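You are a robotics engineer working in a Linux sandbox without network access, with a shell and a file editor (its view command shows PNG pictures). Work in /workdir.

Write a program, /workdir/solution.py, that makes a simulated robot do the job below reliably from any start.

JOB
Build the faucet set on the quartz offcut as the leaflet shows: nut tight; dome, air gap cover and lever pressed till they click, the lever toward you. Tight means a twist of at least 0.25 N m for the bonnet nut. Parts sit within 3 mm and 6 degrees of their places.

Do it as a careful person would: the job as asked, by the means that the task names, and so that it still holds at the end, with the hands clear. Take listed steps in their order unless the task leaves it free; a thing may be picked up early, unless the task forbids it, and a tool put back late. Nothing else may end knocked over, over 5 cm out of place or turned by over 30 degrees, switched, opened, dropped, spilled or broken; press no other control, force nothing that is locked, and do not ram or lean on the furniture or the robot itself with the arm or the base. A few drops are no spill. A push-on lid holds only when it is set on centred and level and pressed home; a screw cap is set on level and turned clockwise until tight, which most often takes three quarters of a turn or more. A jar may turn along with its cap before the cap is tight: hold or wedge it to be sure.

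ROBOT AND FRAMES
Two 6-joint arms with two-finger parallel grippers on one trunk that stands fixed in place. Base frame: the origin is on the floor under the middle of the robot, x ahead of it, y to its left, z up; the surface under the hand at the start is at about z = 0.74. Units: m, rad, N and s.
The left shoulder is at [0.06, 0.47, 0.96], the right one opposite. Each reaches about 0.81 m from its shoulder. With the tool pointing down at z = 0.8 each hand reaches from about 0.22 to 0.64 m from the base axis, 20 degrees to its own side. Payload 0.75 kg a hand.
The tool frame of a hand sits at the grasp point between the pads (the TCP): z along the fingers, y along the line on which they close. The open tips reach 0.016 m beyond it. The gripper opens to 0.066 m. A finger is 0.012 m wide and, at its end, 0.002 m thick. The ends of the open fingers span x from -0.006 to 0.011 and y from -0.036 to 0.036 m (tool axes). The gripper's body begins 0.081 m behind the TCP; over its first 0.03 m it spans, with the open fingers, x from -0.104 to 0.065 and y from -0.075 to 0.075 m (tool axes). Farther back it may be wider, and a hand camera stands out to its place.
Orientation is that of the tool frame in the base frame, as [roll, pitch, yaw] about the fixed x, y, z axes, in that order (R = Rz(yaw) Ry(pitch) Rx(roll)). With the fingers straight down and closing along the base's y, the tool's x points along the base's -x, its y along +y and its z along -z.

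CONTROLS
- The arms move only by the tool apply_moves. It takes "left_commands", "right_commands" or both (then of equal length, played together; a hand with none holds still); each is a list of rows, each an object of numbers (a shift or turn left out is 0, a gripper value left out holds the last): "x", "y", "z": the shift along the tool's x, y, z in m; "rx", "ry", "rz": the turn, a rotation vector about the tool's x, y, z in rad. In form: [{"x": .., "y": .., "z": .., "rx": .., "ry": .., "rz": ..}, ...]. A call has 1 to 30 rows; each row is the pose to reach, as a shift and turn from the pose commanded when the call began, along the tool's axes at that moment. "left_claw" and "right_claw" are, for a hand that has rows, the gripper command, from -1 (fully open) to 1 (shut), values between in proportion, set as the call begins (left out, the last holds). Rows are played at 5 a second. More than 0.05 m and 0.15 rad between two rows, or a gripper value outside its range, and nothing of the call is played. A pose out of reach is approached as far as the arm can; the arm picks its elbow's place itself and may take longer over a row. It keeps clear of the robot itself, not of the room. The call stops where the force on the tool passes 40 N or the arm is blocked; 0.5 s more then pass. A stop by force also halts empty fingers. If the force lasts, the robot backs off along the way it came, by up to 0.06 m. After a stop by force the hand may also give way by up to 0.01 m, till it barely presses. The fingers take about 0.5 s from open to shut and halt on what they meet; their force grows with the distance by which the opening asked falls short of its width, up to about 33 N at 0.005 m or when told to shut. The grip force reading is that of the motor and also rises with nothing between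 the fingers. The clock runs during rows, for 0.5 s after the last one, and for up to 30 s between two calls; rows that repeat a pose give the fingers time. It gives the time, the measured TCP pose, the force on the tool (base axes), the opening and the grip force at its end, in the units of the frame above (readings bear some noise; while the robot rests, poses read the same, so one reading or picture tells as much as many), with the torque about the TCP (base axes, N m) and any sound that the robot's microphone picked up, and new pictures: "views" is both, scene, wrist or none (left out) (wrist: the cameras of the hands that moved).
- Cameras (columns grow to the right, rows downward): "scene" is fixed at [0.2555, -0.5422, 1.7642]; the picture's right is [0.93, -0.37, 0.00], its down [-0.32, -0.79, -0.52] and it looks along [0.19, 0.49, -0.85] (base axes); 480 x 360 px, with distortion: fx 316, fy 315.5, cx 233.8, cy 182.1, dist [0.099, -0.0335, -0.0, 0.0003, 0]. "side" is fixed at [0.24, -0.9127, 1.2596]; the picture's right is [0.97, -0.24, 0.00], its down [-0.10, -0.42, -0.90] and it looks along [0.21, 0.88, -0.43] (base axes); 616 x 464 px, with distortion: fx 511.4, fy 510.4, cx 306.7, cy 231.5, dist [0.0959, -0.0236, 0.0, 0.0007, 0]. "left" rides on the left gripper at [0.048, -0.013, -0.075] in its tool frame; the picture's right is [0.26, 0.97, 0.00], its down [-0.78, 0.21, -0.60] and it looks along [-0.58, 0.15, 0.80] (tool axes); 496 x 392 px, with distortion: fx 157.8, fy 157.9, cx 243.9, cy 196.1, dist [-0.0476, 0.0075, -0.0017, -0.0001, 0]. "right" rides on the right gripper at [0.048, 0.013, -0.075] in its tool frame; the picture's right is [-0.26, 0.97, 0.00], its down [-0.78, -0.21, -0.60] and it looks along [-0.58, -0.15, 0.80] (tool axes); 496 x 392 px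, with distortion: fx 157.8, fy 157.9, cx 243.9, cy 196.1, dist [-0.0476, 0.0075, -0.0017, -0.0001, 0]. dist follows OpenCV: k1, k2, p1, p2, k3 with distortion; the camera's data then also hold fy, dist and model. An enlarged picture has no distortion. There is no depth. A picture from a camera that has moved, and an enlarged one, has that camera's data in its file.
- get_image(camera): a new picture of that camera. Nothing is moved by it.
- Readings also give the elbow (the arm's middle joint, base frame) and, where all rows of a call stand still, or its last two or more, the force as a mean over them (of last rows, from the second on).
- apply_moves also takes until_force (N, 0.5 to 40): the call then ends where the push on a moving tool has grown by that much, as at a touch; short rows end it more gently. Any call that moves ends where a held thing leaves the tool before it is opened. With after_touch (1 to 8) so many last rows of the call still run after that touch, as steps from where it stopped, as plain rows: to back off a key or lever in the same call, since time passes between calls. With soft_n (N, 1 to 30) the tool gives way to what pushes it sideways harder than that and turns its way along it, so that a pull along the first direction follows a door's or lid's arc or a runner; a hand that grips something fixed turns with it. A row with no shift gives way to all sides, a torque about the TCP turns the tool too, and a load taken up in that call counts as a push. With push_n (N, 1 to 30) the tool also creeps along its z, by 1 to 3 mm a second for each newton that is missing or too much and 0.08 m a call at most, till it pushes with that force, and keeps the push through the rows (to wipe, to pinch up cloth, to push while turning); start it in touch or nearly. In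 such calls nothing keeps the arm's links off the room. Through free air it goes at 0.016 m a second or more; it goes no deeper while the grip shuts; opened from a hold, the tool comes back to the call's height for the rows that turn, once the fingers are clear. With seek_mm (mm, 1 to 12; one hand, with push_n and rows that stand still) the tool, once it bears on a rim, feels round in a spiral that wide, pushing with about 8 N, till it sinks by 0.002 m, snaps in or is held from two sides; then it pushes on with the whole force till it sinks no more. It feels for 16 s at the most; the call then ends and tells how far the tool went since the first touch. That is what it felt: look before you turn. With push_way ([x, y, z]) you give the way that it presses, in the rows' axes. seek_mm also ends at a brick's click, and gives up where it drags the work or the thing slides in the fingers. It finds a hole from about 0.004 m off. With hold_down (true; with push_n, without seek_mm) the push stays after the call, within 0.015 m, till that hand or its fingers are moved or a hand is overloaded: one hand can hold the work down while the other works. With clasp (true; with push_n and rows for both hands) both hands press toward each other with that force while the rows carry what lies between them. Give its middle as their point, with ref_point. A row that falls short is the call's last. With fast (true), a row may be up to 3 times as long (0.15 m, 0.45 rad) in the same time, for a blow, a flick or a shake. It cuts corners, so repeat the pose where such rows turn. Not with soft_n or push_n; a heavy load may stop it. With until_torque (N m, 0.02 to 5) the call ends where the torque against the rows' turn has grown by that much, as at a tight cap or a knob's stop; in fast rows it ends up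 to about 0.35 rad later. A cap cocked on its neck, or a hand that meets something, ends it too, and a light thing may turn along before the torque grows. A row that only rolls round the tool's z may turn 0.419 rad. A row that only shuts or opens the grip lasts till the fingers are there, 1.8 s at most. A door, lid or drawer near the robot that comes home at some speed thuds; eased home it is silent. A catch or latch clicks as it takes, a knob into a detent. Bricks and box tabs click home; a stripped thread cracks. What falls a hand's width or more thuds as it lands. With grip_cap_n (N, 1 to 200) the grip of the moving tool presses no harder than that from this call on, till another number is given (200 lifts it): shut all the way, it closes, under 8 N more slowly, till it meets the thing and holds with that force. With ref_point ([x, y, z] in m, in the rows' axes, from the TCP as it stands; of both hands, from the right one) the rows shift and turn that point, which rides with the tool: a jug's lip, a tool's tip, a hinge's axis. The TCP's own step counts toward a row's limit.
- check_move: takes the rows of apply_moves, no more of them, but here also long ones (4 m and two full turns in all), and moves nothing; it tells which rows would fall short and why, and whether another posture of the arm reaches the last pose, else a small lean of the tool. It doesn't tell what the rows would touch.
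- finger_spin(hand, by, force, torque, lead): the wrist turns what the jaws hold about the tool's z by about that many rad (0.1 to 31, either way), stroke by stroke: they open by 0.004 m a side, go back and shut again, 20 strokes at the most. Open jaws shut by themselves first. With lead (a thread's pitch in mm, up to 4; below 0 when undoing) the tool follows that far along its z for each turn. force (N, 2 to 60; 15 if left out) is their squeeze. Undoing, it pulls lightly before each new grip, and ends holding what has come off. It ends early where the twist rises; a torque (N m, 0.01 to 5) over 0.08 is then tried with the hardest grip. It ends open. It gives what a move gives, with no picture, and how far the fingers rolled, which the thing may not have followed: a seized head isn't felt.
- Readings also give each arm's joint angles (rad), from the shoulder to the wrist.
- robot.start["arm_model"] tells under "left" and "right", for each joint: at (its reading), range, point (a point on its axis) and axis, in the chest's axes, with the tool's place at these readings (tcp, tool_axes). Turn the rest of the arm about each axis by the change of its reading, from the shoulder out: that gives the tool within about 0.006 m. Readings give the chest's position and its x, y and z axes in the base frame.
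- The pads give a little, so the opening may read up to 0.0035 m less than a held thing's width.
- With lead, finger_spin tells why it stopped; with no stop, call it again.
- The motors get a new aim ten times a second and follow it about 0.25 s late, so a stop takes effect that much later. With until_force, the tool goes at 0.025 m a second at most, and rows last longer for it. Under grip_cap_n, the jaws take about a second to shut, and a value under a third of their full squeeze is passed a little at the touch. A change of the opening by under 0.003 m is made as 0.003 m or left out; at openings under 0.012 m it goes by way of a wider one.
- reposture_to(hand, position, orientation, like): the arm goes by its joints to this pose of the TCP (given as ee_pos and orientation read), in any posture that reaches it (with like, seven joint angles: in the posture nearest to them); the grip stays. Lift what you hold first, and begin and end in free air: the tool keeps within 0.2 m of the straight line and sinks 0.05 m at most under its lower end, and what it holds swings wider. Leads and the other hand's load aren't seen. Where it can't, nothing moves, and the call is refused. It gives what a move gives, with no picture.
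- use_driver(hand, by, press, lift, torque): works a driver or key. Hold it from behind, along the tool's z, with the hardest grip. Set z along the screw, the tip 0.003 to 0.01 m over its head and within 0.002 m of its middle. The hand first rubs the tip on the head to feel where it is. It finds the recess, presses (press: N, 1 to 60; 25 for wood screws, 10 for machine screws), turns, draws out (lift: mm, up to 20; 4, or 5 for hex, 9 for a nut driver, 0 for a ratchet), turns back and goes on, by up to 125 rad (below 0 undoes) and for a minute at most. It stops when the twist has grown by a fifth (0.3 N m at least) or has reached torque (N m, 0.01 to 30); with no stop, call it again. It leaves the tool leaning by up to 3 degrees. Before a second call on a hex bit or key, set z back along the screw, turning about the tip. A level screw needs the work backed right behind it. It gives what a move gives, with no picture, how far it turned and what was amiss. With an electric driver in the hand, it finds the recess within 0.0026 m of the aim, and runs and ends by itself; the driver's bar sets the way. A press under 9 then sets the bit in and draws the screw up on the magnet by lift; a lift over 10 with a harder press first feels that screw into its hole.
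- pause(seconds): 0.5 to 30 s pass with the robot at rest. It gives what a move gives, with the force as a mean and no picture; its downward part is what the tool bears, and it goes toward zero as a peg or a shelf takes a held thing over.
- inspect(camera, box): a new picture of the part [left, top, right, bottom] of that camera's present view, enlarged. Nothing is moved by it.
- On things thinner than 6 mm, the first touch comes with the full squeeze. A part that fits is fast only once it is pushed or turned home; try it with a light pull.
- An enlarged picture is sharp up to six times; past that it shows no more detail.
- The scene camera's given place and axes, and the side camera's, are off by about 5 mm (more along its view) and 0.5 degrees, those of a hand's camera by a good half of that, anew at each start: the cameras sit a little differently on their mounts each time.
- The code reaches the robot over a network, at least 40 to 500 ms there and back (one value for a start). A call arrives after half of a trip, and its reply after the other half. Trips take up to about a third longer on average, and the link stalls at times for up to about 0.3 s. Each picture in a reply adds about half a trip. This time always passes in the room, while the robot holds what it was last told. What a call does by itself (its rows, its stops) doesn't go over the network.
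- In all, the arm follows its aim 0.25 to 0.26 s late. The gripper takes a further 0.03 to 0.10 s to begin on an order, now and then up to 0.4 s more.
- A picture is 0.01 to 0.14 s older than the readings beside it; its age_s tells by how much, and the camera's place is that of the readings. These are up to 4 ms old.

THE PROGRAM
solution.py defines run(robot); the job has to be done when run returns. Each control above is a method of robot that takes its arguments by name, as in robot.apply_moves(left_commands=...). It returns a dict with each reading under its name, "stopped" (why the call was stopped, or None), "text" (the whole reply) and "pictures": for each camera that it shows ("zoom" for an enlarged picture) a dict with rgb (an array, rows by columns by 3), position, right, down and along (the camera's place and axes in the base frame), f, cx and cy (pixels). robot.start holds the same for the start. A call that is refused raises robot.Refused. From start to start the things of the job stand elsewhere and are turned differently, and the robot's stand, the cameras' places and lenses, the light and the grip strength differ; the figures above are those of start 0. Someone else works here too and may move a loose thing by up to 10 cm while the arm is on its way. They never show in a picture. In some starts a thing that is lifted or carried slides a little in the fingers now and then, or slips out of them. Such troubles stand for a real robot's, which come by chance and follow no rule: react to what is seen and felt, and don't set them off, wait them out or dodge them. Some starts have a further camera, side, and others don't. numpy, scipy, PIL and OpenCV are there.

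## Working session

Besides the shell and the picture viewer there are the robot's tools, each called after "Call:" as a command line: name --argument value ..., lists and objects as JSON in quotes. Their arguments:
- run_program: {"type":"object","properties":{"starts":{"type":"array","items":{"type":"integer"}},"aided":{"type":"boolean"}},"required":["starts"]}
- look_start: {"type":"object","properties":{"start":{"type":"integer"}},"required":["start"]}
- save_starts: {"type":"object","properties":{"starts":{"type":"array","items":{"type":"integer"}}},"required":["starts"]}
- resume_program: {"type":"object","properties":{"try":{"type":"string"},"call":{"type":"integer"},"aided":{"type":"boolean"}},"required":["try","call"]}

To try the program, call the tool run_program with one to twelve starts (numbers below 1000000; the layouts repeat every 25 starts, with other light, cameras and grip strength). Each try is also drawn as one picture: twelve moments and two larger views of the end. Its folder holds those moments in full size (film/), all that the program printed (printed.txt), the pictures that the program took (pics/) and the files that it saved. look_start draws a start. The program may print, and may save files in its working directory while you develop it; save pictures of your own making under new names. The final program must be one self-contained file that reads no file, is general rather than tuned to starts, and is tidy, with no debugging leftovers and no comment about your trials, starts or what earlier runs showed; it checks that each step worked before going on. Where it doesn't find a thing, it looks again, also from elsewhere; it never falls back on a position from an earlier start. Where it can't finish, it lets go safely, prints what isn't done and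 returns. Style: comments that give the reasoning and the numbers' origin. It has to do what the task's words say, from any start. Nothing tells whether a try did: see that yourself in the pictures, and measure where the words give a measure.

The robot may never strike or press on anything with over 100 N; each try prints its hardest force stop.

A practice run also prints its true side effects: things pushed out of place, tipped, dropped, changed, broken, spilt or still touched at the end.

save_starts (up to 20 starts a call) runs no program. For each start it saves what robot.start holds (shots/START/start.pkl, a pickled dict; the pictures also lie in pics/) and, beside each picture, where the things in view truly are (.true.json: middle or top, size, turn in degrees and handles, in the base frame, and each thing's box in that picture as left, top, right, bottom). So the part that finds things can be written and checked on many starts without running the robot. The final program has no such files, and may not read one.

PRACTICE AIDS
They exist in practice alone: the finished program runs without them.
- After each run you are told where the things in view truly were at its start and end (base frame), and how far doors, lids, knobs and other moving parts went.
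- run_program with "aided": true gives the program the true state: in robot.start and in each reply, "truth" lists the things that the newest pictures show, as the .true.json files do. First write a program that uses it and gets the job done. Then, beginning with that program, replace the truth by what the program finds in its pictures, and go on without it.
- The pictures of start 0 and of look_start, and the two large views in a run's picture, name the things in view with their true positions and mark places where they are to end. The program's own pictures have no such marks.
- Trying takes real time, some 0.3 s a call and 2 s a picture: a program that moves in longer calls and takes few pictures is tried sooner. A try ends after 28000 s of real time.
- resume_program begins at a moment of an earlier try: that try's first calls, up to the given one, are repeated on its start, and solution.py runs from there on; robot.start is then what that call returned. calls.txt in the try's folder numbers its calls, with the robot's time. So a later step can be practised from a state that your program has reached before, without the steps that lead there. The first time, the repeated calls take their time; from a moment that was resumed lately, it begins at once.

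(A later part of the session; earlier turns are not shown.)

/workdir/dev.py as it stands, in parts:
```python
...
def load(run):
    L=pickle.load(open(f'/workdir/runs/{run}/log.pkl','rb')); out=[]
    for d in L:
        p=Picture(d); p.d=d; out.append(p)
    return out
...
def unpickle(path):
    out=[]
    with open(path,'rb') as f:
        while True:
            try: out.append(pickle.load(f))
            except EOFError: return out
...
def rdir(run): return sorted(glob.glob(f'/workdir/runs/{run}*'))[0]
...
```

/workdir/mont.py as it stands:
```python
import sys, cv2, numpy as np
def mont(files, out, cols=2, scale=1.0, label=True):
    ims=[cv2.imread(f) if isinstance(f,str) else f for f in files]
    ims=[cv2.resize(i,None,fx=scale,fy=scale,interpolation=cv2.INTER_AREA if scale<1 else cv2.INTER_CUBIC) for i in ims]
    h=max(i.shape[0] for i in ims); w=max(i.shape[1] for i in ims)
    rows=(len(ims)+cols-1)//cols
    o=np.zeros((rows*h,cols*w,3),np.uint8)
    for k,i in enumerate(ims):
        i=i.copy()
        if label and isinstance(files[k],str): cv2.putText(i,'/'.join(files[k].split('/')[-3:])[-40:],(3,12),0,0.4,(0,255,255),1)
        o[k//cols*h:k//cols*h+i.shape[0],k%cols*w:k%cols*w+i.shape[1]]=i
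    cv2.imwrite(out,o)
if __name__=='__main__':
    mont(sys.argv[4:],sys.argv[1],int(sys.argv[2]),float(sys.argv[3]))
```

```bash
cd /workdir && ls runs/015_start125 && cut -c1-240 runs/015_start125/notes.txt | grep -v "identify\|calibrate" | tail -n +231 && cat runs/015_start125/printed.txt | tail -30
```

```text
calls.pkl
calls.txt
cp_done4.pkl
cp_done5.pkl
cp_done6.pkl
cp_done7.pkl
cp_ready.pkl
film
film.png
log.pkl
notes.txt
pics
printed.txt
solution.py
start.pkl
[441] #143 seat nut support=(0.52 528) slab=[-0.6  0.6 -0.8  4.8 -0.3 -0.3]
[441] #144 mounted nut support=[0.54 0.53]
[441]    pose T=[  0.8   0.4  67.1  -1.5   1.3 131.5]
[441] CHECKPOINT done5 clock=915.50 cpu=112.12 MB=300
[445]    found shape=DOME like=1.20 next=[] T=[-144.9 -373.   -47.8    1.2 -148.7]
[445]    plan legs=[(right  35 37 [0.00 0.00] -45 0.30 0.30)]
[447] #147 sight dome support=0.53 like=1.30 off=[  0.4  -1.   -0.8  -8.8  -8.5 -49.4]
[449] #148 sight dome support=0.57 like=1.35 off=[-0.3 -0.   0.6 -2.3 -4.6 19.4]
[451] at grasp off=[ 0.2  0.2  0.9  5.7 -3.4  3. ]
[452] gripped width=50.20 wanted=52.40 force=32.90
[454] #149 held dome support=0.57 tries=1 off=[ 0.1  2.2  0.  -3.4 -4.5  6.1] w=50.20
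[454]    plan legs=[(right  36 36 [0.00 0.00] -45 0.00 0.30)]
[456] #150 held dome support=0.58 tries=1 off=[-0.1 -0.2  0.4  2.9 -0.3 -1.9] w=50.20
[456] #151 seat dome support=(0.47 301) slab=[ 0.1  0.4 -0.7  1.7  2.2 -1.5]
[456]    pose T=[  0.9  -1.6 137.6   0.1  -0.3 -45.2]
[461] #152 held dome support=0.54 tries=1 off=[ 0.2 -0.1 -0.2  4.2 -4.  -3.5] w=50.20
[461] #153 seat dome support=(0.50 392) slab=[-0.4 -0.9 -0.5  2.  -0.1 -1.2]
[461]    pose T=[ -1.1   0.7 113.4  -0.   -0.2 -44.5]
[462] settled ok=True off=[ 0.1 -0.2  0.1 -2.8 -3.  -3.2]
[463] down z=106.00 off=[ 0.2  0.5 -2.6  2.  -1.2 -0.7] F=[1.6 2.5 3.4]
[464] down z=102.00 off=[ 0.4  0.  -0.6  3.6 -5.1 -3.5] F=[4.1 4.7 2.5]
[465] down z=98.00 off=[ 0.7 -0.4  3.   6.3 -3.2  6.8] F=[3.3 4.5 3.8]
[466] #154 held dome support=0.60 tries=1 off=[ -0.3   0.1   0.2   6.8 -80.2  -3.3] w=50.20
[466] #155 seat dome support=(0.51 407) slab=[-0.1  0.6 -0.2  2.2 -0.  -1.1]
[466]    pose T=[  0.9   0.5 101.7   4.5  -2.2 -44.7]
[467] down z=88.50 off=[ 2.2  0.2  2.8  9.7 -9.2  0.3] F=[5.  4.5 7.6]
[468] press N=6.00 z=111.30 F=[3.  2.3 6.4] w=50.20
[469] press N=12.00 z=110.56 F=[3.4 3.4 9. ] w=49.50
[470]    -> stopped=None heard=snap
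[470] press N=18.00 z=109.86 F=[ 8.8 10.5 12. ] w=49.50
[475] #156 seat dome support=(0.51 520) slab=[ 0.1  0.7 -0.4  3.6 -0.8  2. ]
[475] #157 mounted dome support=[0.61 0.61]
[475]    pose T=[  1.3   1.1  90.   -2.5  -0.1 -42.8]
[475] CHECKPOINT done6 clock=962.00 cpu=114.53 MB=300
[479]    found shape=LEVER like=1.16 next=[0.42 -0.10 -0.19 -0.47 -0.06] T=[  83.8 -214.1  -33.6    1.7   -0.4]
[479]    plan legs=[(right  30 29 [0.00 0.00] 0 1.20 1.50)]
[479]    plan legs=[(right  30 29 [0.00 0.00] 0 1.20 1.50)]
[481] #160 sight lever support=0.51 like=1.34 off=[ -0.3   0.2   0.9  41.7 -36.5 -15. ]
[483] #161 sight lever support=0.37 like=1.17 off=[  2.5   0.1  -0.5   0.2 -45.5 -35.7]
[488] at grasp off=[ 0.6 -0.9  0.1  3.6  0.1 -4. ]
[489] gripped width=36.30 wanted=39.00 force=32.50
[491] #162 held lever support=0.44 tries=10 off=[  0.5   0.1  -2.3 -26.7  -5.3 -34.3] w=36.30
[491]    plan legs=[(right  34 29 [0.00 0.00] 0 0.00 2.00)]
[493] #163 held lever support=0.43 tries=10 off=[ 0.1 -0.1  0.   0.2  7.3 -7. ] w=36.30
[493] #164 seat lever support=(0.37 158) slab=[ 0.5 -0.  -1.   4.5 -0.5 -0.1]
[493]    pose T=[ -2.7   1.5 136.   -0.9   0.5   0.2]
[496] settled ok=True off=[0.  0.2 0.9 2.4 2.4 3.3]
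[497] down z=124.00 off=[ 0.3 -0.3 -2.8  3.   0.9 -6.1] F=[10.7 11.3  0.3]
[498] down z=120.00 off=[ 0.6  0.4  0.3 -1.  -7.5  6.8] F=[ 3.3  4.9 -1. ]
[499] down z=116.00 off=[ 0.6  0.5  1.2  4.8 -4.  -1.5] F=[-6.  -8.6 -0.3]
[500] #165 held lever support=0.42 tries=10 off=[ 0.2 -0.1 -0.5  7.7 -5.2 -2.7] w=36.30
[500] #166 seat lever support=(0.39 168) slab=[-0.4  0.7 -0.3 -2.9  2.4  0.4]
[500]    pose T=[  0.7  -0.5 118.1   0.2  -0.8  -0.2]
[501] down z=103.00 off=[ 1.5 -0.4  3.8  5.9 -8.  -2.1] F=[ 8.   8.  10.2]
[502] press N=6.00 z=130.47 F=[-0.9 -0.1  0.7] w=36.30
[503] press N=12.00 z=130.36 F=[14.9 16.4 11.1] w=36.30
[504] press N=18.00 z=130.26 F=[16.2 17.4 16.1] w=36.30
[505] press N=24.00 z=124.20 F=[13.8 14.7 18.2] w=35.30
[510] #167 seat lever support=(0.42 495) slab=[-0.2 -0.5 -0.7 -0.1 -2.1 -0.2]
[510] #168 mounted lever support=[0.48 0.47]
[510]    pose T=[  0.3  -0.4 108.5  -3.7   0.8   4.2]
[513] #169 sight lever support=0.51 like=1.28 off=[  1.3  -0.6  -1.1  44.1 -51.1  29.9]
[515] #170 sight lever support=0.46 like=1.19 off=[ -1.3   2.9   1.  132.1  27.4 -28.4]
[517] at grasp off=[-0.1  1.   0.8  5.1 -2.3  2.1]
[519] press N=8 z=151.41 F=[ 3.2 -2.5  7.4] w=16.20
[520] press N=16 z=151.77 F=[-3.1  2.6 11.6] w=15.80
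[521] press N=24 z=151.59 F=[-2.6  0.2 19.1] w=15.80
[522] press N=30 z=151.54 F=[ 8.  -9.9 25.6] w=15.80
[523]    -> stopped=None heard=snap
[523] press N=36 z=150.20 F=[ 4.7 -5.4 28.3] w=17.20
[527] #171 seat lever support=(0.42 344) slab=[ 0.2  0.6 -0.6 -4.6 -2.6 -0.3]
[527] #172 mounted lever support=[0.45 0.46]
[527]    pose T=[  2.   -1.8 106.6  -0.9  -1.9   2.2]
[527] CHECKPOINT done7 clock=1037.30 cpu=119.19 MB=300
```

```bash
cd /workdir && cat > t.py <<'E'
from dev import *
C=unpickle('runs/015_start125/calls.pkl')
last=None
for n,name,kw,r,t in C:
    th=r.get('truth')
    if th:
        for x in th:
            if x['name']=='bonnet nut':
                s=json.dumps({k:v for k,v in x.items() if k not in('box','name')})
                if s!=last: print(n,name,s[:330]); last=s
print(C[318][3]['text'])
E
timeout 100 python t.py | awk 'NR<5 || NR>16' | cut -c1-420
```

```text
1 reposture_to {"centre": [0.39, -0.292, 0.764], "size": [0.053, 0.053, 0.024], "yaw": -85.0, "tilt": 0, "foot_top_z": [0.752, 0.776]}
156 apply_moves {"centre": [0.39, -0.292, 0.764], "size": [0.053, 0.053, 0.024], "yaw": -84.0, "tilt": 0, "foot_top_z": [0.752, 0.777]}
157 apply_moves {"centre": [0.386, -0.294, 0.791], "size": [0.053, 0.053, 0.024], "yaw": -84.0, "tilt": 1, "foot_top_z": [0.779, 0.804]}
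159 apply_moves {"centre": [0.403, -0.292, 0.764], "size": [0.053, 0.053, 0.024], "yaw": -86.0, "tilt": 0, "foot_top_z": [0.752, 0.776]}
188 apply_moves {"centre": [0.525, -0.015, 0.893], "size": [0.053, 0.053, 0.024], "yaw": 42.0, "tilt": 0, "foot_top_z": [0.88, 0.905]}
207 apply_moves {"centre": [0.525, -0.015, 0.893], "size": [0.053, 0.053, 0.024], "yaw": 11.0, "tilt": 0, "foot_top_z": [0.88, 0.905]}
208 apply_moves {"centre": [0.525, -0.015, 0.892], "size": [0.053, 0.053, 0.024], "yaw": -21.0, "tilt": 0, "foot_top_z": [0.88, 0.905]}
209 apply_moves {"centre": [0.525, -0.015, 0.892], "size": [0.053, 0.053, 0.024], "yaw": -53.0, "tilt": 0, "foot_top_z": [0.88, 0.905]}
216 apply_moves {"centre": [0.525, -0.015, 0.892], "size": [0.053, 0.053, 0.024], "yaw": -78.0, "tilt": 0, "foot_top_z": [0.88, 0.904]}
217 apply_moves {"centre": [0.525, -0.015, 0.892], "size": [0.053, 0.053, 0.024], "yaw": -111.0, "tilt": 0, "foot_top_z": [0.88, 0.904]}
218 apply_moves {"centre": [0.525, -0.015, 0.892], "size": [0.053, 0.053, 0.024], "yaw": -143.0, "tilt": 0, "foot_top_z": [0.88, 0.904]}
223 apply_moves {"centre": [0.525, -0.015, 0.892], "size": [0.053, 0.053, 0.024], "yaw": -169.0, "tilt": 0, "foot_top_z": [0.88, 0.904]}
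224 apply_moves {"centre": [0.525, -0.015, 0.892], "size": [0.053, 0.053, 0.024], "yaw": 159.0, "tilt": 0, "foot_top_z": [0.879, 0.904]}
225 apply_moves {"centre": [0.525, -0.015, 0.892], "size": [0.053, 0.053, 0.024], "yaw": 127.0, "tilt": 0, "foot_top_z": [0.879, 0.904]}
231 apply_moves {"centre": [0.525, -0.015, 0.891], "size": [0.053, 0.053, 0.024], "yaw": 102.0, "tilt": 0, "foot_top_z": [0.879, 0.904]}
232 apply_moves {"centre": [0.525, -0.015, 0.891], "size": [0.053, 0.053, 0.024], "yaw": 69.0, "tilt": 0, "foot_top_z": [0.879, 0.904]}
233 apply_moves {"centre": [0.525, -0.015, 0.891], "size": [0.053, 0.053, 0.024], "yaw": 37.0, "tilt": 0, "foot_top_z": [0.879, 0.903]}
240 apply_moves {"centre": [0.525, -0.015, 0.891], "size": [0.053, 0.053, 0.024], "yaw": 11.0, "tilt": 0, "foot_top_z": [0.879, 0.903]}
241 apply_moves {"centre": [0.525, -0.015, 0.891], "size": [0.053, 0.053, 0.024], "yaw": -21.0, "tilt": 0, "foot_top_z": [0.879, 0.903]}
242 apply_moves {"centre": [0.525, -0.015, 0.891], "size": [0.053, 0.053, 0.024], "yaw": -53.0, "tilt": 0, "foot_top_z": [0.879, 0.903]}
248 apply_moves {"centre": [0.525, -0.015, 0.891], "size": [0.053, 0.053, 0.024], "yaw": -79.0, "tilt": 0, "foot_top_z": [0.878, 0.903]}
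249 apply_moves {"centre": [0.525, -0.015, 0.891], "size": [0.053, 0.053, 0.024], "yaw": -111.0, "tilt": 0, "foot_top_z": [0.878, 0.903]}
250 apply_moves {"centre": [0.525, -0.015, 0.89], "size": [0.053, 0.053, 0.024], "yaw": -143.0, "tilt": 0, "foot_top_z": [0.878, 0.903]}
255 apply_moves {"centre": [0.525, -0.015, 0.89], "size": [0.053, 0.053, 0.024], "yaw": -168.0, "tilt": 0, "foot_top_z": [0.878, 0.903]}
256 apply_moves {"centre": [0.525, -0.015, 0.89], "size": [0.053, 0.053, 0.024], "yaw": 160.0, "tilt": 0, "foot_top_z": [0.878, 0.902]}
257 apply_moves {"centre": [0.525, -0.015, 0.89], "size": [0.053, 0.053, 0.024], "yaw": 127.0, "tilt": 0, "foot_top_z": [0.878, 0.902]}
262 apply_moves {"centre": [0.525, -0.015, 0.89], "size": [0.053, 0.053, 0.024], "yaw": 101.0, "tilt": 0, "foot_top_z": [0.878, 0.902]}
263 apply_moves {"centre": [0.525, -0.015, 0.89], "size": [0.053, 0.053, 0.024], "yaw": 69.0, "tilt": 0, "foot_top_z": [0.878, 0.902]}
264 apply_moves {"centre": [0.525, -0.015, 0.89], "size": [0.053, 0.053, 0.024], "yaw": 37.0, "tilt": 0, "foot_top_z": [0.877, 0.902]}
272 apply_moves {"centre": [0.525, -0.015, 0.89], "size": [0.053, 0.053, 0.024], "yaw": 12.0, "tilt": 0, "foot_top_z": [0.877, 0.902]}
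273 apply_moves {"centre": [0.525, -0.015, 0.889], "size": [0.053, 0.053, 0.024], "yaw": -21.0, "tilt": 0, "foot_top_z": [0.877, 0.902]}
274 apply_moves {"centre": [0.525, -0.015, 0.889], "size": [0.053, 0.053, 0.024], "yaw": -53.0, "tilt": 0, "foot_top_z": [0.877, 0.902]}
279 apply_moves {"centre": [0.525, -0.015, 0.889], "size": [0.053, 0.053, 0.024], "yaw": -78.0, "tilt": 0, "foot_top_z": [0.877, 0.901]}
280 apply_moves {"centre": [0.525, -0.015, 0.889], "size": [0.053, 0.053, 0.024], "yaw": -110.0, "tilt": 0, "foot_top_z": [0.877, 0.901]}
281 apply_moves {"centre": [0.525, -0.015, 0.889], "size": [0.053, 0.053, 0.024], "yaw": -143.0, "tilt": 0, "foot_top_z": [0.877, 0.901]}
286 apply_moves {"centre": [0.525, -0.015, 0.889], "size": [0.053, 0.053, 0.024], "yaw": -168.0, "tilt": 0, "foot_top_z": [0.877, 0.901]}
287 apply_moves {"centre": [0.525, -0.015, 0.889], "size": [0.053, 0.053, 0.024], "yaw": 160.0, "tilt": 0, "foot_top_z": [0.876, 0.901]}
288 apply_moves {"centre": [0.525, -0.015, 0.889], "size": [0.053, 0.053, 0.024], "yaw": 128.0, "tilt": 0, "foot_top_z": [0.876, 0.901]}
293 apply_moves {"centre": [0.525, -0.015, 0.888], "size": [0.053, 0.053, 0.024], "yaw": 102.0, "tilt": 0, "foot_top_z": [0.876, 0.901]}
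294 apply_moves {"centre": [0.525, -0.015, 0.888], "size": [0.053, 0.053, 0.024], "yaw": 70.0, "tilt": 0, "foot_top_z": [0.876, 0.901]}
295 apply_moves {"centre": [0.525, -0.015, 0.888], "size": [0.053, 0.053, 0.024], "yaw": 37.0, "tilt": 0, "foot_top_z": [0.876, 0.9]}
301 apply_moves {"centre": [0.525, -0.015, 0.888], "size": [0.053, 0.053, 0.024], "yaw": 11.0, "tilt": 0, "foot_top_z": [0.876, 0.9]}
302 apply_moves {"centre": [0.525, -0.015, 0.888], "size": [0.053, 0.053, 0.024], "yaw": -20.0, "tilt": 0, "foot_top_z": [0.876, 0.9]}
303 apply_moves {"centre": [0.525, -0.015, 0.888], "size": [0.053, 0.053, 0.024], "yaw": -52.0, "tilt": 0, "foot_top_z": [0.876, 0.9]}
308 apply_moves {"centre": [0.525, -0.015, 0.888], "size": [0.053, 0.053, 0.024], "yaw": -78.0, "tilt": 0, "foot_top_z": [0.875, 0.9]}
309 apply_moves {"centre": [0.525, -0.015, 0.888], "size": [0.053, 0.053, 0.024], "yaw": -111.0, "tilt": 0, "foot_top_z": [0.875, 0.9]}
310 apply_moves {"centre": [0.525, -0.015, 0.887], "size": [0.053, 0.053, 0.024], "yaw": -143.0, "tilt": 0, "foot_top_z": [0.875, 0.9]}
315 apply_moves {"centre": [0.525, -0.015, 0.887], "size": [0.053, 0.053, 0.024], "yaw": -169.0, "tilt": 0, "foot_top_z": [0.875, 0.9]}
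316 apply_moves {"centre": [0.525, -0.015, 0.887], "size": [0.053, 0.053, 0.024], "yaw": 159.0, "tilt": 0, "foot_top_z": [0.875, 0.899]}
317 apply_moves {"centre": [0.525, -0.015, 0.887], "size": [0.053, 0.053, 0.024], "yaw": 127.0, "tilt": 0, "foot_top_z": [0.875, 0.899]}
323 apply_moves {"centre": [0.525, -0.015, 0.887], "size": [0.053, 0.053, 0.024], "yaw": 102.0, "tilt": 0, "foot_top_z": [0.875, 0.899]}
324 apply_moves {"centre": [0.525, -0.015, 0.887], "size": [0.053, 0.053, 0.024], "yaw": 69.0, "tilt": 0, "foot_top_z": [0.875, 0.899]}
325 apply_moves {"centre": [0.525, -0.015, 0.887], "size": [0.053, 0.053, 0.024], "yaw": 39.0, "tilt": 0, "foot_top_z": [0.874, 0.899]}
331 apply_moves {"centre": [0.525, -0.015, 0.887], "size": [0.053, 0.053, 0.024], "yaw": 36.0, "tilt": 0, "foot_top_z": [0.874, 0.899]}
333 apply_moves {"centre": [0.525, -0.015, 0.887], "size": [0.053, 0.053, 0.024], "yaw": 35.0, "tilt": 0, "foot_top_z": [0.874, 0.899]}
356 apply_moves {"centre": [0.525, -0.015, 0.887], "size": [0.053, 0.053, 0.024], "yaw": 34.0, "tilt": 0, "foot_top_z": [0.874, 0.899]}
386 apply_moves {"centre": [0.525, -0.015, 0.887], "size": [0.053, 0.053, 0.024], "yaw": 33.0, "tilt": 0, "foot_top_z": [0.874, 0.899]}
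391 apply_moves {"centre": [0.525, -0.015, 0.887], "size": [0.053, 0.053, 0.024], "yaw": 34.0, "tilt": 0, "foot_top_z": [0.874, 0.899]}
393 apply_moves {"centre": [0.525, -0.015, 0.887], "size": [0.053, 0.053, 0.024], "yaw": 33.0, "tilt": 0, "foot_top_z": [0.874, 0.899]}
470 apply_moves {"centre": [0.524, -0.015, 0.887], "size": [0.053, 0.053, 0.024], "yaw": 33.0, "tilt": 0, "foot_top_z": [0.874, 0.899]}
471 apply_moves {"centre": [0.524, -0.016, 0.887], "size": [0.053, 0.053, 0.024], "yaw": 33.0, "tilt": 0, "foot_top_z": [0.874, 0.899]}
clock: 641.6
left_ee_pos: [0.307, 0.4703, 1.0782]
left_orientation: [3.142, 0.139, 3.138]
left_ft_force: [-0.3, -0.1, 0.3]
left_moment: [0.02, -0.01, -0.02]
left_width: 0.066
left_gripper_force: 0.1
left_joint angles: [-0.002, -0.461, 0.0, 1.962, 0.0, 1.501, -0.007]
left_elbow: [-0.02, 0.4701, 1.255]
right_ee_pos: [0.519, -0.014, 0.8961]
right_orientation: [-3.114, 0.728, -1.559]
right_ft_force: [-14.5, -9.2, -0.2]
right_moment: [-0.12, -0.05, -0.11]
right_width: 0.066
right_gripper_force: 0.0
right_joint angles: [0.618, 0.855, 0.0, 0.937, 0.693, 0.983, -1.244]
right_elbow: [0.2769, -0.3161, 1.1119]
right joints allow a turn about the tool's z of: [4.189, -1.745]
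chest position: [-0.0002, 0.0, 0.9599]
chest axes: [[1.0, 0.0, 0.0], [0.0, 1.0, 0.0], [0.0, 0.0, 1.0]]
```

```bash
cd /workdir && cut -c1-200 runs/015_start126/notes.txt | grep -v "identify\|calibrate\|mounted nut\|   pose\|gripped width=5" | tail -n +14 | head -120
```

```text
[68] CHECKPOINT ready clock=144.30 cpu=80.01 MB=285
[72]    found shape=CARTRIDGE like=1.50 next=[0.10 -0.35 -0.19 -0.19 0.27] T=[-135.9  -65.3  -18.1    0.    98.9]
[72]    plan legs=[(right  30 29 [0.00 0.00] 0 0.40 0.40)]
[74] #34 sight cartridge support=0.54 like=1.41 off=[ 0.1 -0.1 -0.2 -1.5  4.7 18.8]
[76] #35 sight cartridge support=0.55 like=1.39 off=[-0.1  0.   0.1 -1.3 -0.5  2.9]
[79] at grasp off=[ 0.8  0.1  0.7 -1.9 -1.2  0.9]
[80] gripped width=23.70 wanted=24.90 force=32.70
[82] #36 held cartridge support=0.55 tries=1 off=[ 0.9 -1.  -0.5  0.6 -1.8  4.7] w=23.70
[82]    plan legs=[(right  30 29 [0.00 0.00] 0 0.00 0.40)]
[84] #37 held cartridge support=0.48 tries=10 off=[ 0.2  0.1 -0.3 -5.6  5.1 -6.9] w=23.70
[84] #38 seat cartridge support=(0.53 666) slab=[-0.3 -0.   0.2  2.9 -3.2 -0.9]
[88] settled ok=False off=[ 0.7 -0.   1.7 -6.2 -7.3  9.3]
[89] down z=76.00 off=[-0.4 -0.6 -2.6 -0.3 -2.2 -2.8] F=[1.9 2.1 4. ]
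[90] down z=72.00 off=[-0.3 -0.3 -2.  -0.3  4.5  4.7] F=[-13.1  -7.3  -1.6]
[91] down z=68.00 off=[ 0.4 -0.  -1.  -4.2 -3.  -0.6] F=[2.8 0.7 4.6]
[92] #39 held cartridge support=0.43 tries=10 off=[ 0.4 -0.  -0.2  7.6  8.8 10.3] w=23.70
[92] #40 seat cartridge support=(0.55 672) slab=[ 0.3  0.2 -0.3  4.6 -1.   2.9]
[93] down z=58.50 off=[-0.8 -0.  -1.  -1.6 -0.6  3.7] F=[0.1 1.5 3.5]
[94] down z=49.00 off=[ 0.1  0.8  2.7  2.4 -3.8  2.5] F=[3.6 2.5 8.3]
[95] press N=6.00 z=109.95 F=[-3.2 -3.2  2.3] w=23.70
[96] press N=12.00 z=109.95 F=[5.3 4.  8.8] w=23.70
[101] #41 seat cartridge support=(0.54 697) slab=[-0.3  0.4 -0.3  4.1 -0.8  1.1]
[101] #42 mounted cartridge support=[0.49 0.49]
[101] CHECKPOINT done4 clock=225.50 cpu=83.77 MB=285
[105]    found shape=NUT like=1.66 next=[] T=[-125.3 -263.   -42.8    1.1  100.6]
[105]    plan legs=[(right  28 29 [0.00 0.00] -165 0.10 0.10)]
[107] #45 sight nut support=0.62 like=1.32 off=[ -0.3  -0.8   0.3 -34.  -10.1   6.8]
[109] #46 sight nut support=0.60 like=1.20 off=[ 0.2  0.4  0.3  0.1  1.5 66.6]
[111] at grasp off=[ 0.   0.9  0.   5.3  3.5 -0.9]
[114] #47 held nut support=0.63 tries=1 off=[ 0.2  2.1  0.2 -4.7 15.8  6.1] w=50.90
[114]    plan legs=[(right  30 30 [0.00 0.00] -165 0.00 0.10)]
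[116] #48 held nut support=0.66 tries=1 off=[ 0.1 -0.1  0.2 -0.2  1.5 -2.1] w=50.90
[116] #49 seat nut support=(0.51 589) slab=[ 0.4  0.3 -0.3  4.3 -0.1 -0.9]
[120] #50 held nut support=0.63 tries=1 off=[ 0.  -0.   0.1 -1.7  2.1 -7.1] w=50.90
[120] #51 seat nut support=(0.53 587) slab=[-0.   0.3 -0.3  3.6 -5.4 -1.6]
[120] settled ok=True off=[-0.1 -0.7  0.1 -8.5  9.7  5.9]
[121] down z=86.00 off=[-0.6  0.1 -2.2 -3.1 -1.1  2.5] F=[7.2 3.6 1.6]
[122] down z=82.00 off=[-1.   0.6 -1.8  5.7  8.5 -7.4] F=[2.4 1.8 1.8]
[123] down z=78.00 off=[-0.1  0.  -2.7 -2.5  3.6 -1.8] F=[1.2 1.3 1.8]
[124] #52 held nut support=0.60 tries=1 off=[ 0.1  0.1 -0.2  1.4 48.5  1. ] w=50.90
[124] #53 seat nut support=(0.55 518) slab=[ 0.3  0.4  0.1  3.2 -2.8 -0.2]
[125] down z=72.00 off=[ 0.2  0.1  1.4  0.5 -0.5  2. ] F=[5.9 4.6 8.8]
[126] press N=4.00 z=98.76 F=[2.5 2.2 3.7] w=50.90
[131] #54 seat nut support=(0.56 537) slab=[-0.1  0.3  0.   3.2 -1.5  0.6]
[131] sweep arm=right turn=-120.97 tilt=44.00
[133] #56 sight nut support=0.62 like=1.48 off=[  -0.2   -0.1    0.4   14.7   10.8 -138.5]
[135] #57 sight nut support=0.61 like=1.27 off=[ -0.1  -0.1   0.1  -0.4  -1.2 -41. ]
[137] at grasp off=[ 0.1 -0.6  0.7 -0.9 -5.2 -2.3]
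[138] #58 seat nut support=(0.58 271) slab=[ 0.6  0.6 -0.8  6.1  0.9  1.2]
[144] stroke k=0 z=74.40 twists=[(0.10 0.09) (0.19 0.05) (0.22 0.06)] off=[ 0.7 -0.3 -1.2  4.5  2.  -5.1]
[148] #60 seat nut support=(0.63 237) slab=[-0.3  0.4 -0.6  8.1  1.8 -2.8]
[152] stroke k=1 z=73.73 twists=[(0.18 -0.13) (0.13 -0.06) (0.24 0.07)] off=[-0.4  0.8 -1.6  1.6  2.9 -1. ]
[156] #62 seat nut support=(0.63 237) slab=[-0.1  0.9 -0.6  8.5  1.7  0. ]
[161] stroke k=2 z=73.21 twists=[(0.11 0.16) (0.18 -0.07) (0.22 0.01)] off=[-1.3  0.9 -3.3  5.8  6.1 -6.7]
[165] #64 seat nut support=(0.62 246) slab=[-0.2  0.7 -0.7  7.2  2.  -1.8]
[170] stroke k=3 z=72.74 twists=[(0.13 -0.01) (0.17 -0.08) (0.27 0.04)] off=[-0.1  0.3 -1.   3.4  0.5  3.6]
[174] #66 seat nut support=(0.60 242) slab=[-0.2  0.6 -0.5  8.7  0.9  1.6]
[180] stroke k=4 z=72.20 twists=[(0.15 -0.01) (0.20 -0.05) (0.27 0.03)] off=[-1.1  0.9 -3.2  5.7  6.2 -1.5]
[184] #68 seat nut support=(0.62 240) slab=[-0.   0.7 -0.6  7.3  1.3  0.9]
[189] stroke k=5 z=71.74 twists=[(0.11 0.15) (0.18 0.02) (0.23 0.09)] off=[-0.7  0.8 -3.6  3.3  9.1 -1.9]
[193] #70 seat nut support=(0.62 239) slab=[-0.2  0.5 -0.5  7.1  0.8 -0.4]
[199] stroke k=6 z=71.25 twists=[(0.11 0.03) (0.14 -0.07) (0.29 0.05)] off=[-0.4  0.6 -0.2  4.6  0.9  0.1]
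[203] #72 seat nut support=(0.61 244) slab=[-0.1  0.7 -0.4  8.9  0.4 -0.7]
[208] stroke k=7 z=70.72 twists=[(0.16 0.07) (0.18 -0.06) (0.23 0.08)] off=[-0.4  0.7 -2.   6.3  7.  -1.3]
[212] #74 seat nut support=(0.62 239) slab=[-0.1  0.8 -0.8  8.1  1.3  1.1]
[216] stroke k=8 z=70.25 twists=[(0.15 -0.08) (0.17 -0.06) (0.26 0.08)] off=[-0.7  0.8 -1.8  5.7  6.2  1.7]
[220] #76 seat nut support=(0.60 246) slab=[-0.2  0.4 -0.4  7.5  1.1 -0.8]
[225] stroke k=9 z=69.70 twists=[(0.12 -0.18) (0.14 -0.06) (0.28 0.03)] off=[-0.8  0.9 -1.8  4.5  2.2  4. ]
[229] #78 seat nut support=(0.62 244) slab=[-0.1  0.8 -0.6  8.2  1.2 -0.8]
[236] stroke k=10 z=69.13 twists=[(0.14 0.01) (0.17 -0.06) (0.24 0.06)] off=[-0.6  0.5 -2.5  5.7  6.2 -0.7]
[240] #80 seat nut support=(0.62 239) slab=[-0.1  0.7 -0.3  8.7  2.5 -0.4]
[244] stroke k=11 z=68.66 twists=[(0.11 -0.10) (0.13 -0.04) (0.39 0.05)] off=[-0.8  0.9 -2.   4.6  4.5 -2.3]
[248] #82 seat nut support=(0.61 239) slab=[-0.1  0.6 -0.3  7.7  1.9  0.1]
[255] stroke k=12 z=68.15 twists=[(0.23 0.13) (0.27 -0.10) (0.44 0.16)] off=[  8.9 -20.1  -2.8 -17.2  15.4 -37.1]
[259] #84 seat nut support=(0.21 253) slab=[-8.9 -0.1 -4.5  0.3  2.1 -5.3]
[263] gripped width=49.90 wanted=52.70 force=13.10
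[266]    -> stopped=stopped in row 2 (right hand): the held thing left the tool; the commanded pose is now the measured one heard=None
[266] stroke k=13 z=72.24 twists=[(0.46 0.03) (0.15 -0.09) (-0.15 0.00)] off=[ 13.7 -13.   10.2  -4.6 -26.6 517. ]
[270] #86 seat nut support=(0.15 227) slab=[-8.1  0.9 -2.3  3.4  4.9 -5.3]
[270] TROUBLE what=the nut isn't on its seat
[272]    plan legs=[(right  29 29 [0.00 0.00] -165 0.10 0.10)]
[274] #88 sight nut support=0.12 like=0.34 off=[ -0.5   3.4   2.3   1.3  27.1 -60.6]
[274] TROUBLE what=the nut isn't where it was
[276]    plan legs=[(right  29 29 [0.00 0.00] 165 0.10 0.10)]
[278] #89 sight nut support=0.08 like=0.29 off=[  5.6  -7.9   9.1 -42.9 -50.7 -41. ]
[278] TROUBLE what=the nut isn't where it was
[280]    plan legs=[(right  29 29 [0.00 0.00] -135 0.20 0.10)]
[282] #90 sight nut support=0.10 like=0.33 off=[  2.1  -3.6  -0.7 -27.  -13.9  10.1]
[282] TROUBLE what=the nut isn't where it was
[284]    plan legs=[(right  44 44 [0.00 0.00] -165 0.20 0.20)]
[286] #91 sight nut support=0.12 like=0.50 off=[-3.7 -2.3  3.7 30.6  6.8 13.7]
[286] TROUBLE what=the nut isn't where it was
[288]    plan legs=[(right  44 44 [0.00 0.00] -119 0.20 0.20)]
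[290] #92 sight nut support=0.10 like=0.39 off=[ -2.1   1.7  -1.2  78.5 -93.6 -34.7]
[290] TROUBLE what=the nut isn't where it was
[292]    plan legs=[(right  44 44 [0.00 0.00] -150 0.20 0.20)]
[294] #93 sight nut support=0.07 like=0.34 off=[ -0.8  -2.7   2.   16.7 -69.3  20.1]
[294] TROUBLE what=the nut isn't where it was
[296]    plan legs=[(right  44 44 [0.00 0.00] -150 0.40 0.20)]
[298] #94 sight nut support=0.17 like=0.65 off=[ -3.8   1.4  -2.7 104.5  35.  -82.8]
[298] TROUBLE what=the nut isn't where it was
```

```bash
cd /workdir && cat > tr.py <<'E'
from dev import *
# usage: tr.py RUN name [from to]: changes of a thing's truth
C=unpickle(rdir(sys.argv[1])+'/calls.pkl'); lo,hi=(int(sys.argv[3]),int(sys.argv[4])) if len(sys.argv)>3 else (0,1e9)
last={}
for n,name,kw,r,t in C:
    seen={}
    for x in r.get('truth') or []:
        if any(k in x['name'] for k in sys.argv[2].split(',')): seen.setdefault(x['name'],[]).append((x['centre'],x['yaw'],x['tilt']))
    for k,s in seen.items():
        if s!=last.get(k) and lo<=n<=hi: print(n,k[:10],*[f"{c[0]*1000:.0f} {c[1]*1000:.0f} {c[2]*1000:.0f} y{y:.0f} t{t};" for c,y,t in s])
        last[k]=s
E
timeout 100 python tr.py 015_start126 quartz,nut | tr '\n' '|' | cut -c1-5000
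```

```text
1 bonnet nut 450 -379 764 y-164 t0;|1 quartz off 575 -115 817 y-90 t0;|112 bonnet nut 451 -379 764 y-164 t0;|113 bonnet nut 450 -379 791 y-164 t0;|114 bonnet nut 450 -378 791 y-164 t0;|115 bonnet nut 572 -116 953 y-73 t0;|117 bonnet nut 574 -117 945 y-74 t0;|118 bonnet nut 575 -116 948 y-74 t0;|119 bonnet nut 574 -116 910 y-74 t0;|121 bonnet nut 574 -115 903 y-74 t1;|122 bonnet nut 573 -115 899 y-75 t1;|123 bonnet nut 574 -115 895 y-75 t3;|124 bonnet nut 574 -115 894 y-75 t3;|125 bonnet nut 575 -115 893 y-75 t0;|142 bonnet nut 575 -115 893 y-116 t0;|143 bonnet nut 575 -115 892 y-156 t0;|144 bonnet nut 575 -115 892 y164 t0;|150 bonnet nut 575 -115 892 y123 t0;|151 bonnet nut 575 -115 892 y84 t0;|152 bonnet nut 575 -115 892 y44 t0;|159 bonnet nut 575 -115 892 y4 t0;|160 bonnet nut 575 -115 891 y-36 t0;|161 bonnet nut 575 -115 891 y-76 t0;|168 bonnet nut 575 -115 891 y-117 t0;|169 bonnet nut 574 -115 891 y-156 t0;|169 quartz off 574 -115 817 y-90 t0;|170 bonnet nut 574 -115 891 y164 t0;|177 bonnet nut 574 -115 891 y163 t0;|178 bonnet nut 574 -115 891 y124 t0;|179 bonnet nut 574 -115 890 y84 t0;|180 bonnet nut 574 -115 890 y44 t0;|187 bonnet nut 574 -115 890 y4 t0;|188 bonnet nut 574 -115 890 y-36 t0;|189 bonnet nut 574 -115 890 y-76 t0;|197 bonnet nut 574 -115 890 y-117 t0;|198 bonnet nut 574 -115 889 y-156 t0;|199 bonnet nut 574 -115 889 y164 t0;|206 bonnet nut 574 -115 889 y123 t0;|207 bonnet nut 574 -115 889 y84 t0;|208 bonnet nut 574 -115 889 y44 t0;|214 bonnet nut 574 -115 889 y3 t0;|215 bonnet nut 574 -115 888 y-36 t0;|216 bonnet nut 574 -115 888 y-76 t0;|223 bonnet nut 574 -115 888 y-117 t0;|224 bonnet nut 574 -115 888 y-156 t0;|225 bonnet nut 574 -115 888 y164 t0;|234 bonnet nut 574 -115 888 y124 t0;|235 bonnet nut 574 -115 887 y84 t0;|236 bonnet nut 574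 -115 887 y44 t0;|242 bonnet nut 574 -115 887 y3 t0;|243 bonnet nut 574 -115 887 y-37 t0;|244 bonnet nut 574 -115 887 y-76 t0;|253 bonnet nut 567 -120 887 y-88 t0;|253 quartz off 567 -120 817 y-93 t0;|254 bonnet nut 563 -123 887 y-90 t0;|254 quartz off 563 -123 817 y-95 t0;|264 bonnet nut 554 -127 887 y-94 t0;|264 quartz off 554 -127 817 y-98 t0;|
```

```bash
cd /workdir && for s in 129 133; do cut -c1-220 runs/015_start$s/notes.txt | grep -v "identify\|calibrate" | sed -n '/CHECKPOINT ready/,$p'; tail -5 runs/015_start$s/printed.txt | cut -c1-400; timeout 100 python tr.py 015_start$s cartr; done
```

```text
[70] CHECKPOINT ready clock=154.60 cpu=86.73 MB=279
[74]    found shape=CARTRIDGE like=1.51 next=[0.38 0.17 0.04 0.18] T=[-228.7 -253.3  -51.5   90.6   96.8]
[76]    found shape=CARTRIDGE like=1.47 next=[0.22 -0.04 0.22 -0.08 -0.00] T=[-229.2 -252.7  -51.1   90.2   95.5]
[76]    plan legs=[(right  42 51 [-204.00 39.00] -29 0.60 0.30) (right  37 37 [0.00 0.00] 0 0.40 0.40)]
[78] #35 sight cartridge support=0.55 like=1.45 off=[-1.   0.1  0.  40.1 -8.  12. ]
[80] #36 sight cartridge support=0.57 like=1.47 off=[ 0.1  0.1  0.1 46.8  9.1 -0.1]
[87] at grasp off=[ -4.   21.   65.6 -62.2  19.9 -12.8]
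[88] gripped width=0.00 wanted=34.70 force=25.20
[88] TROUBLE what=the cartridge isn't properly between the fingers
           ~~~~~~~~~~~~^^
Refused: it found no way there; nothing moved
1 faucet car 295 -268 756 y-84 t90;
[111] CHECKPOINT ready clock=261.60 cpu=86.78 MB=301
[116]    found shape=CARTRIDGE like=1.44 next=[0.34 0.18 0.17 0.09] T=[-208.9 -229.7  -48.4   90.7   89.8]
[116]    plan legs=[(right  34 58 [0.00 0.00] 0 0.90 0.60)]
[118] #54 sight cartridge support=0.52 like=1.45 off=[ -0.4  -0.8  -0.5 -12.5  -4.3   0.1]
[120] #55 sight cartridge support=0.55 like=1.47 off=[-0.2  0.1 -0.2  3.5  5.3 -2. ]
[127] at grasp off=[-4.2 12.4 50.5  4.3 18.8  3.3]
[128] gripped width=0.00 wanted=24.90 force=19.80
[128] TROUBLE what=the cartridge isn't properly between the fingers
           ~~~~~~~~~~~~^^
Refused: it found no way there; nothing moved
1 faucet car 315 -245 758 y90 t90;
```

```bash
cd /workdir && cat > cl.py <<'E'
from dev import *
# usage: cl.py RUN from to [side]: calls with readings
C=unpickle(rdir(sys.argv[1])+'/calls.pkl'); lo,hi=int(sys.argv[2]),int(sys.argv[3])
for n,name,kw,r,t in C:
    if lo<=n<=hi:
        if name=='inspect': print(n,'inspect'); continue
        s='left' if 'left_commands' in kw or kw.get('hand')=='left' else 'right'
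        rows=kw.get(s+'_commands',[]); last=np.array(list(rows[-1].values()))*1000 if rows else None
        print(n,name[:5],s[0],len(rows),last.round(0) if rows else '',{k:v for k,v in kw.items() if 'commands' not in k},'pos',np.array(r[s+'_ee_pos'])*1000,'q',np.array(r[s+'_joint angles'])[[0,1,3,4,5,6]],'F',r[s+'_ft_force'],'M',r[s+'_moment'],'w',r[s+'_width'],r['stopped'] or '', [l for l in r['text'].split('\n') if not l.startswith(('left','right','clock','chest'))])
E
python cl.py 015_start129 77 88 | cut -c1-420;  python cl.py 015_start133 119 128 | cut -c1-420
```

```text
77 apply r 19 [  -22.    16.   135.  -261.  1263. -1575.] {'right_claw': -1.0} pos [ 298.1 -253.9  833.2] q [ 1.162  0.225  2.375 -1.117  0.833 -1.241] F [0.6, 0.5, 4.3] M [-0.15, 0.02, -0.05] w 0.066  []
78 inspect
79 apply r 7 [-32.   2.  43.  30.  25.  24.] {'right_claw': -0.5454545454545454} pos [ 297.8 -253.6  831.9] q [ 1.162  0.225  2.381 -1.126  0.824 -1.237] F [0.6, 1.3, 4.7] M [-0.21, 0.02, -0.01] w 0.051  []
80 inspect
81 apply r 11 [-6.  1.  8. 38. -1. 31.] {} pos [ 297.5 -253.3  830.5] q [ 1.152  0.216  2.395 -1.141  0.789 -1.21 ] F [0.0, 1.8, 4.0] M [-0.14, 0.01, -0.02] w 0.051  []
82 apply r 24 [-7. -0.  8.  0.  2. -0.] {} pos [ 297.3 -252.6  829.8] q [ 1.155  0.225  2.384 -1.129  0.799 -1.216] F [0.5, 1.9, 4.7] M [-0.13, 0.03, -0.04] w 0.051  []
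83 apply r 2 [-1. -0.  1.  0.  1. -1.] {} pos [ 297.2 -252.6  828.5] q [ 1.155  0.225  2.388 -1.133  0.794 -1.215] F [0.4, 3.1, 2.6] M [-0.15, 0.03, -0.1] w 0.051  []
84 apply r 2 [0. 0. 0. 0. 0. 0.] {} pos [ 297.2 -252.8  828.4] q [ 1.154  0.225  2.389 -1.133  0.794 -1.215] F [-0.2, 3.9, 2.0] M [-0.11, -0.03, -0.05] w 0.051  []
85 apply r 2 [0. 0. 0. 0. 0. 0.] {} pos [ 297.2 -252.9  828.3] q [ 1.154  0.225  2.389 -1.133  0.794 -1.215] F [0.0, 3.4, 1.8] M [-0.1, 0.01, -0.05] w 0.051  []
86 apply r 2 [0. 0. 0. 0. 0. 0.] {} pos [ 297.1 -253.1  828.2] q [ 1.154  0.225  2.389 -1.133  0.794 -1.215] F [-0.3, 2.8, 1.4] M [-0.14, 0.0, -0.07] w 0.051  []
87 apply r 2 [0. 0. 0. 0. 0. 0.] {} pos [ 296.9 -253.5  828.2] q [ 1.154  0.225  2.389 -1.133  0.794 -1.215] F [0.8, 2.9, 1.8] M [-0.09, 0.01, -0.08] w 0.051  []
88 apply r 4 [0. 0. 0. 0. 0. 0.] {'grip_cap_n': 200, 'right_claw': 1.0} pos [ 297.6 -253.2  828.7] q [ 1.154  0.225  2.391 -1.143  0.794 -1.208] F [0.7, 1.6, 3.3] M [-0.06, 0.09, 0.05] w 0.0  []
119 apply r 7 [-37.  11.  47. -29. -15.  -3.] {'right_claw': -0.24242424242424243} pos [ 283.5 -217.5  813.3] q [ 1.178  0.284  2.283 -0.953  0.742 -1.253] F [0.1, 1.2, 3.1] M [-0.14, -0.01, -0.02] w 0.041  []
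120 inspect
121 apply r 8 [-7.  2.  8. -0. -9.  0.] {} pos [ 281.9 -219.   812.3] q [ 1.178  0.283  2.29  -0.949  0.737 -1.257] F [-1.3, 2.0, 4.0] M [-0.09, -0.02, -0.01] w 0.041  []
122 apply r 17 [-6.  1.  9. -1. -3. -0.] {} pos [ 280.6 -218.5  811.4] q [ 1.178  0.283  2.286 -0.934  0.735 -1.271] F [-0.8, 1.9, 4.8] M [-0.12, -0.03, 0.0] w 0.041  []
123 apply r 2 [-0. -1.  1.  1.  1.  1.] {} pos [ 280.6 -218.6  811.3] q [ 1.178  0.283  2.286 -0.934  0.735 -1.269] F [-0.3, 1.2, 3.6] M [-0.11, 0.03, -0.02] w 0.041  []
124 apply r 2 [-0.  0.  0. -0. -0. -0.] {} pos [ 280.6 -218.8  811.2] q [ 1.178  0.284  2.286 -0.934  0.735 -1.269] F [-0.8, 1.2, 3.5] M [-0.08, 0.01, -0.03] w 0.041  []
125 apply r 2 [ 0. -0. -0.  0.  0.  0.] {} pos [ 280.6 -219.   811.1] q [ 1.178  0.284  2.286 -0.934  0.735 -1.269] F [0.3, 0.5, 3.2] M [-0.09, 0.01, 0.0] w 0.041  []
126 apply r 2 [-0.  0.  0. -0. -0. -0.] {} pos [ 280.8 -219.2  811.1] q [ 1.176  0.284  2.286 -0.934  0.735 -1.269] F [-1.7, 0.1, 3.7] M [-0.1, 0.0, -0.08] w 0.041  []
127 apply r 2 [-0.  0.  0. -0. -0.  0.] {} pos [ 280.8 -219.3  811. ] q [ 1.176  0.284  2.286 -0.934  0.735 -1.269] F [-1.3, 0.0, 2.4] M [-0.11, 0.01, -0.04] w 0.041  []
128 apply r 4 [0. 0. 0. 0. 0. 0.] {'grip_cap_n': 200, 'right_claw': 1.0} pos [ 281.8 -218.7  811.3] q [ 1.176  0.284  2.288 -0.946  0.733 -1.262] F [-0.1, 1.5, 2.9] M [-0.04, 0.0, -0.02] w 0.0  []
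```

```bash
cd /workdir && cat > t.py <<'E'
from dev import *
C=unpickle('runs/015_start129/calls.pkl')
for k in (76,78): print(C[k][3]['text']); print([x for x in C[k][3] if not x.startswith(('left','right'))])
st=pickle.load(open('shots/0/start.pkl','rb')); print(st.keys()); print(st['arm_model'].keys(), {k:v for k,v in st['arm_model'].items() if k not in ('left','right')})
E
python t.py; grep -l check_move runs/*/calls.txt | head
```

```text
clock: 207.2
left_ee_pos: [0.3088, 0.4679, 1.0764]
left_orientation: [-3.136, 0.145, 3.14]
left_ft_force: [0.0, -0.5, 0.2]
left_moment: [0.03, 0.04, 0.05]
left_width: 0.066
left_gripper_force: 0.1
left_joint angles: [0.005, -0.459, 0.0, 1.967, 0.003, 1.489, 0.002]
left_elbow: [-0.019, 0.47, 1.2551]
right_ee_pos: [0.2981, -0.2539, 0.8332]
right_orientation: [2.751, -0.635, 0.299]
right_ft_force: [0.6, 0.5, 4.3]
right_moment: [-0.15, 0.02, -0.05]
right_width: 0.066
right_gripper_force: 0.2
right_joint angles: [1.162, 0.225, 0.0, 2.375, -1.117, 0.833, -1.241]
right_elbow: [0.1099, -0.355, 1.239]
right joints allow a turn about the tool's z of: [0.0, -1.745]
chest position: [0.0, -0.0, 0.9599]
chest axes: [[1.0, 0.0, 0.0], [0.0, 1.0, 0.0], [0.0, 0.0, 1.0]]
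['stopped', 'text', 'clock', 'chest position', 'chest axes', 'truth']
clock: 208.8
left_ee_pos: [0.3088, 0.4679, 1.0764]
left_orientation: [-3.136, 0.145, 3.14]
left_ft_force: [0.9, 0.4, 0.4]
left_moment: [0.01, -0.02, 0.04]
left_width: 0.066
left_gripper_force: 0.0
left_joint angles: [0.005, -0.459, 0.0, 1.967, 0.003, 1.489, 0.002]
left_elbow: [-0.019, 0.47, 1.2551]
right_ee_pos: [0.2978, -0.2536, 0.8319]
right_orientation: [2.754, -0.634, 0.305]
right_ft_force: [0.6, 1.3, 4.7]
right_moment: [-0.21, 0.02, -0.01]
right_width: 0.051
right_gripper_force: 0.0
right_joint angles: [1.162, 0.225, 0.0, 2.381, -1.126, 0.824, -1.237]
right_elbow: [0.1099, -0.355, 1.239]
right hand out of reach, approached as far as the arm can: row 1 (row 1: the arm would meet the robot's body; short by 0.011 m and 0.0 rad)
right joints allow a turn about the tool's z of: [0.0, -1.745]
chest position: [0.0, -0.0, 0.9599]
chest axes: [[1.0, 0.0, 0.0], [0.0, 1.0, 0.0], [0.0, 0.0, 1.0]]
['stopped', 'text', 'clock', 'chest position', 'chest axes', 'truth']
dict_keys(['stopped', 'text', 'clock', 'left_ee_pos', 'left_orientation', 'left_ft_force', 'left_moment', 'left_width', 'left_gripper_force', 'left_joint angles', 'left_elbow', 'right_ee_pos', 'right_orientation', 'right_ft_force', 'right_moment', 'right_width', 'right_gripper_force', 'right_joint angles', 'right_elbow', 'chest position', 'chest axes', 'pictures', 'arm_model'])
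dict_keys(['left', 'right']) {}
runs/008_start2/calls.txt
```

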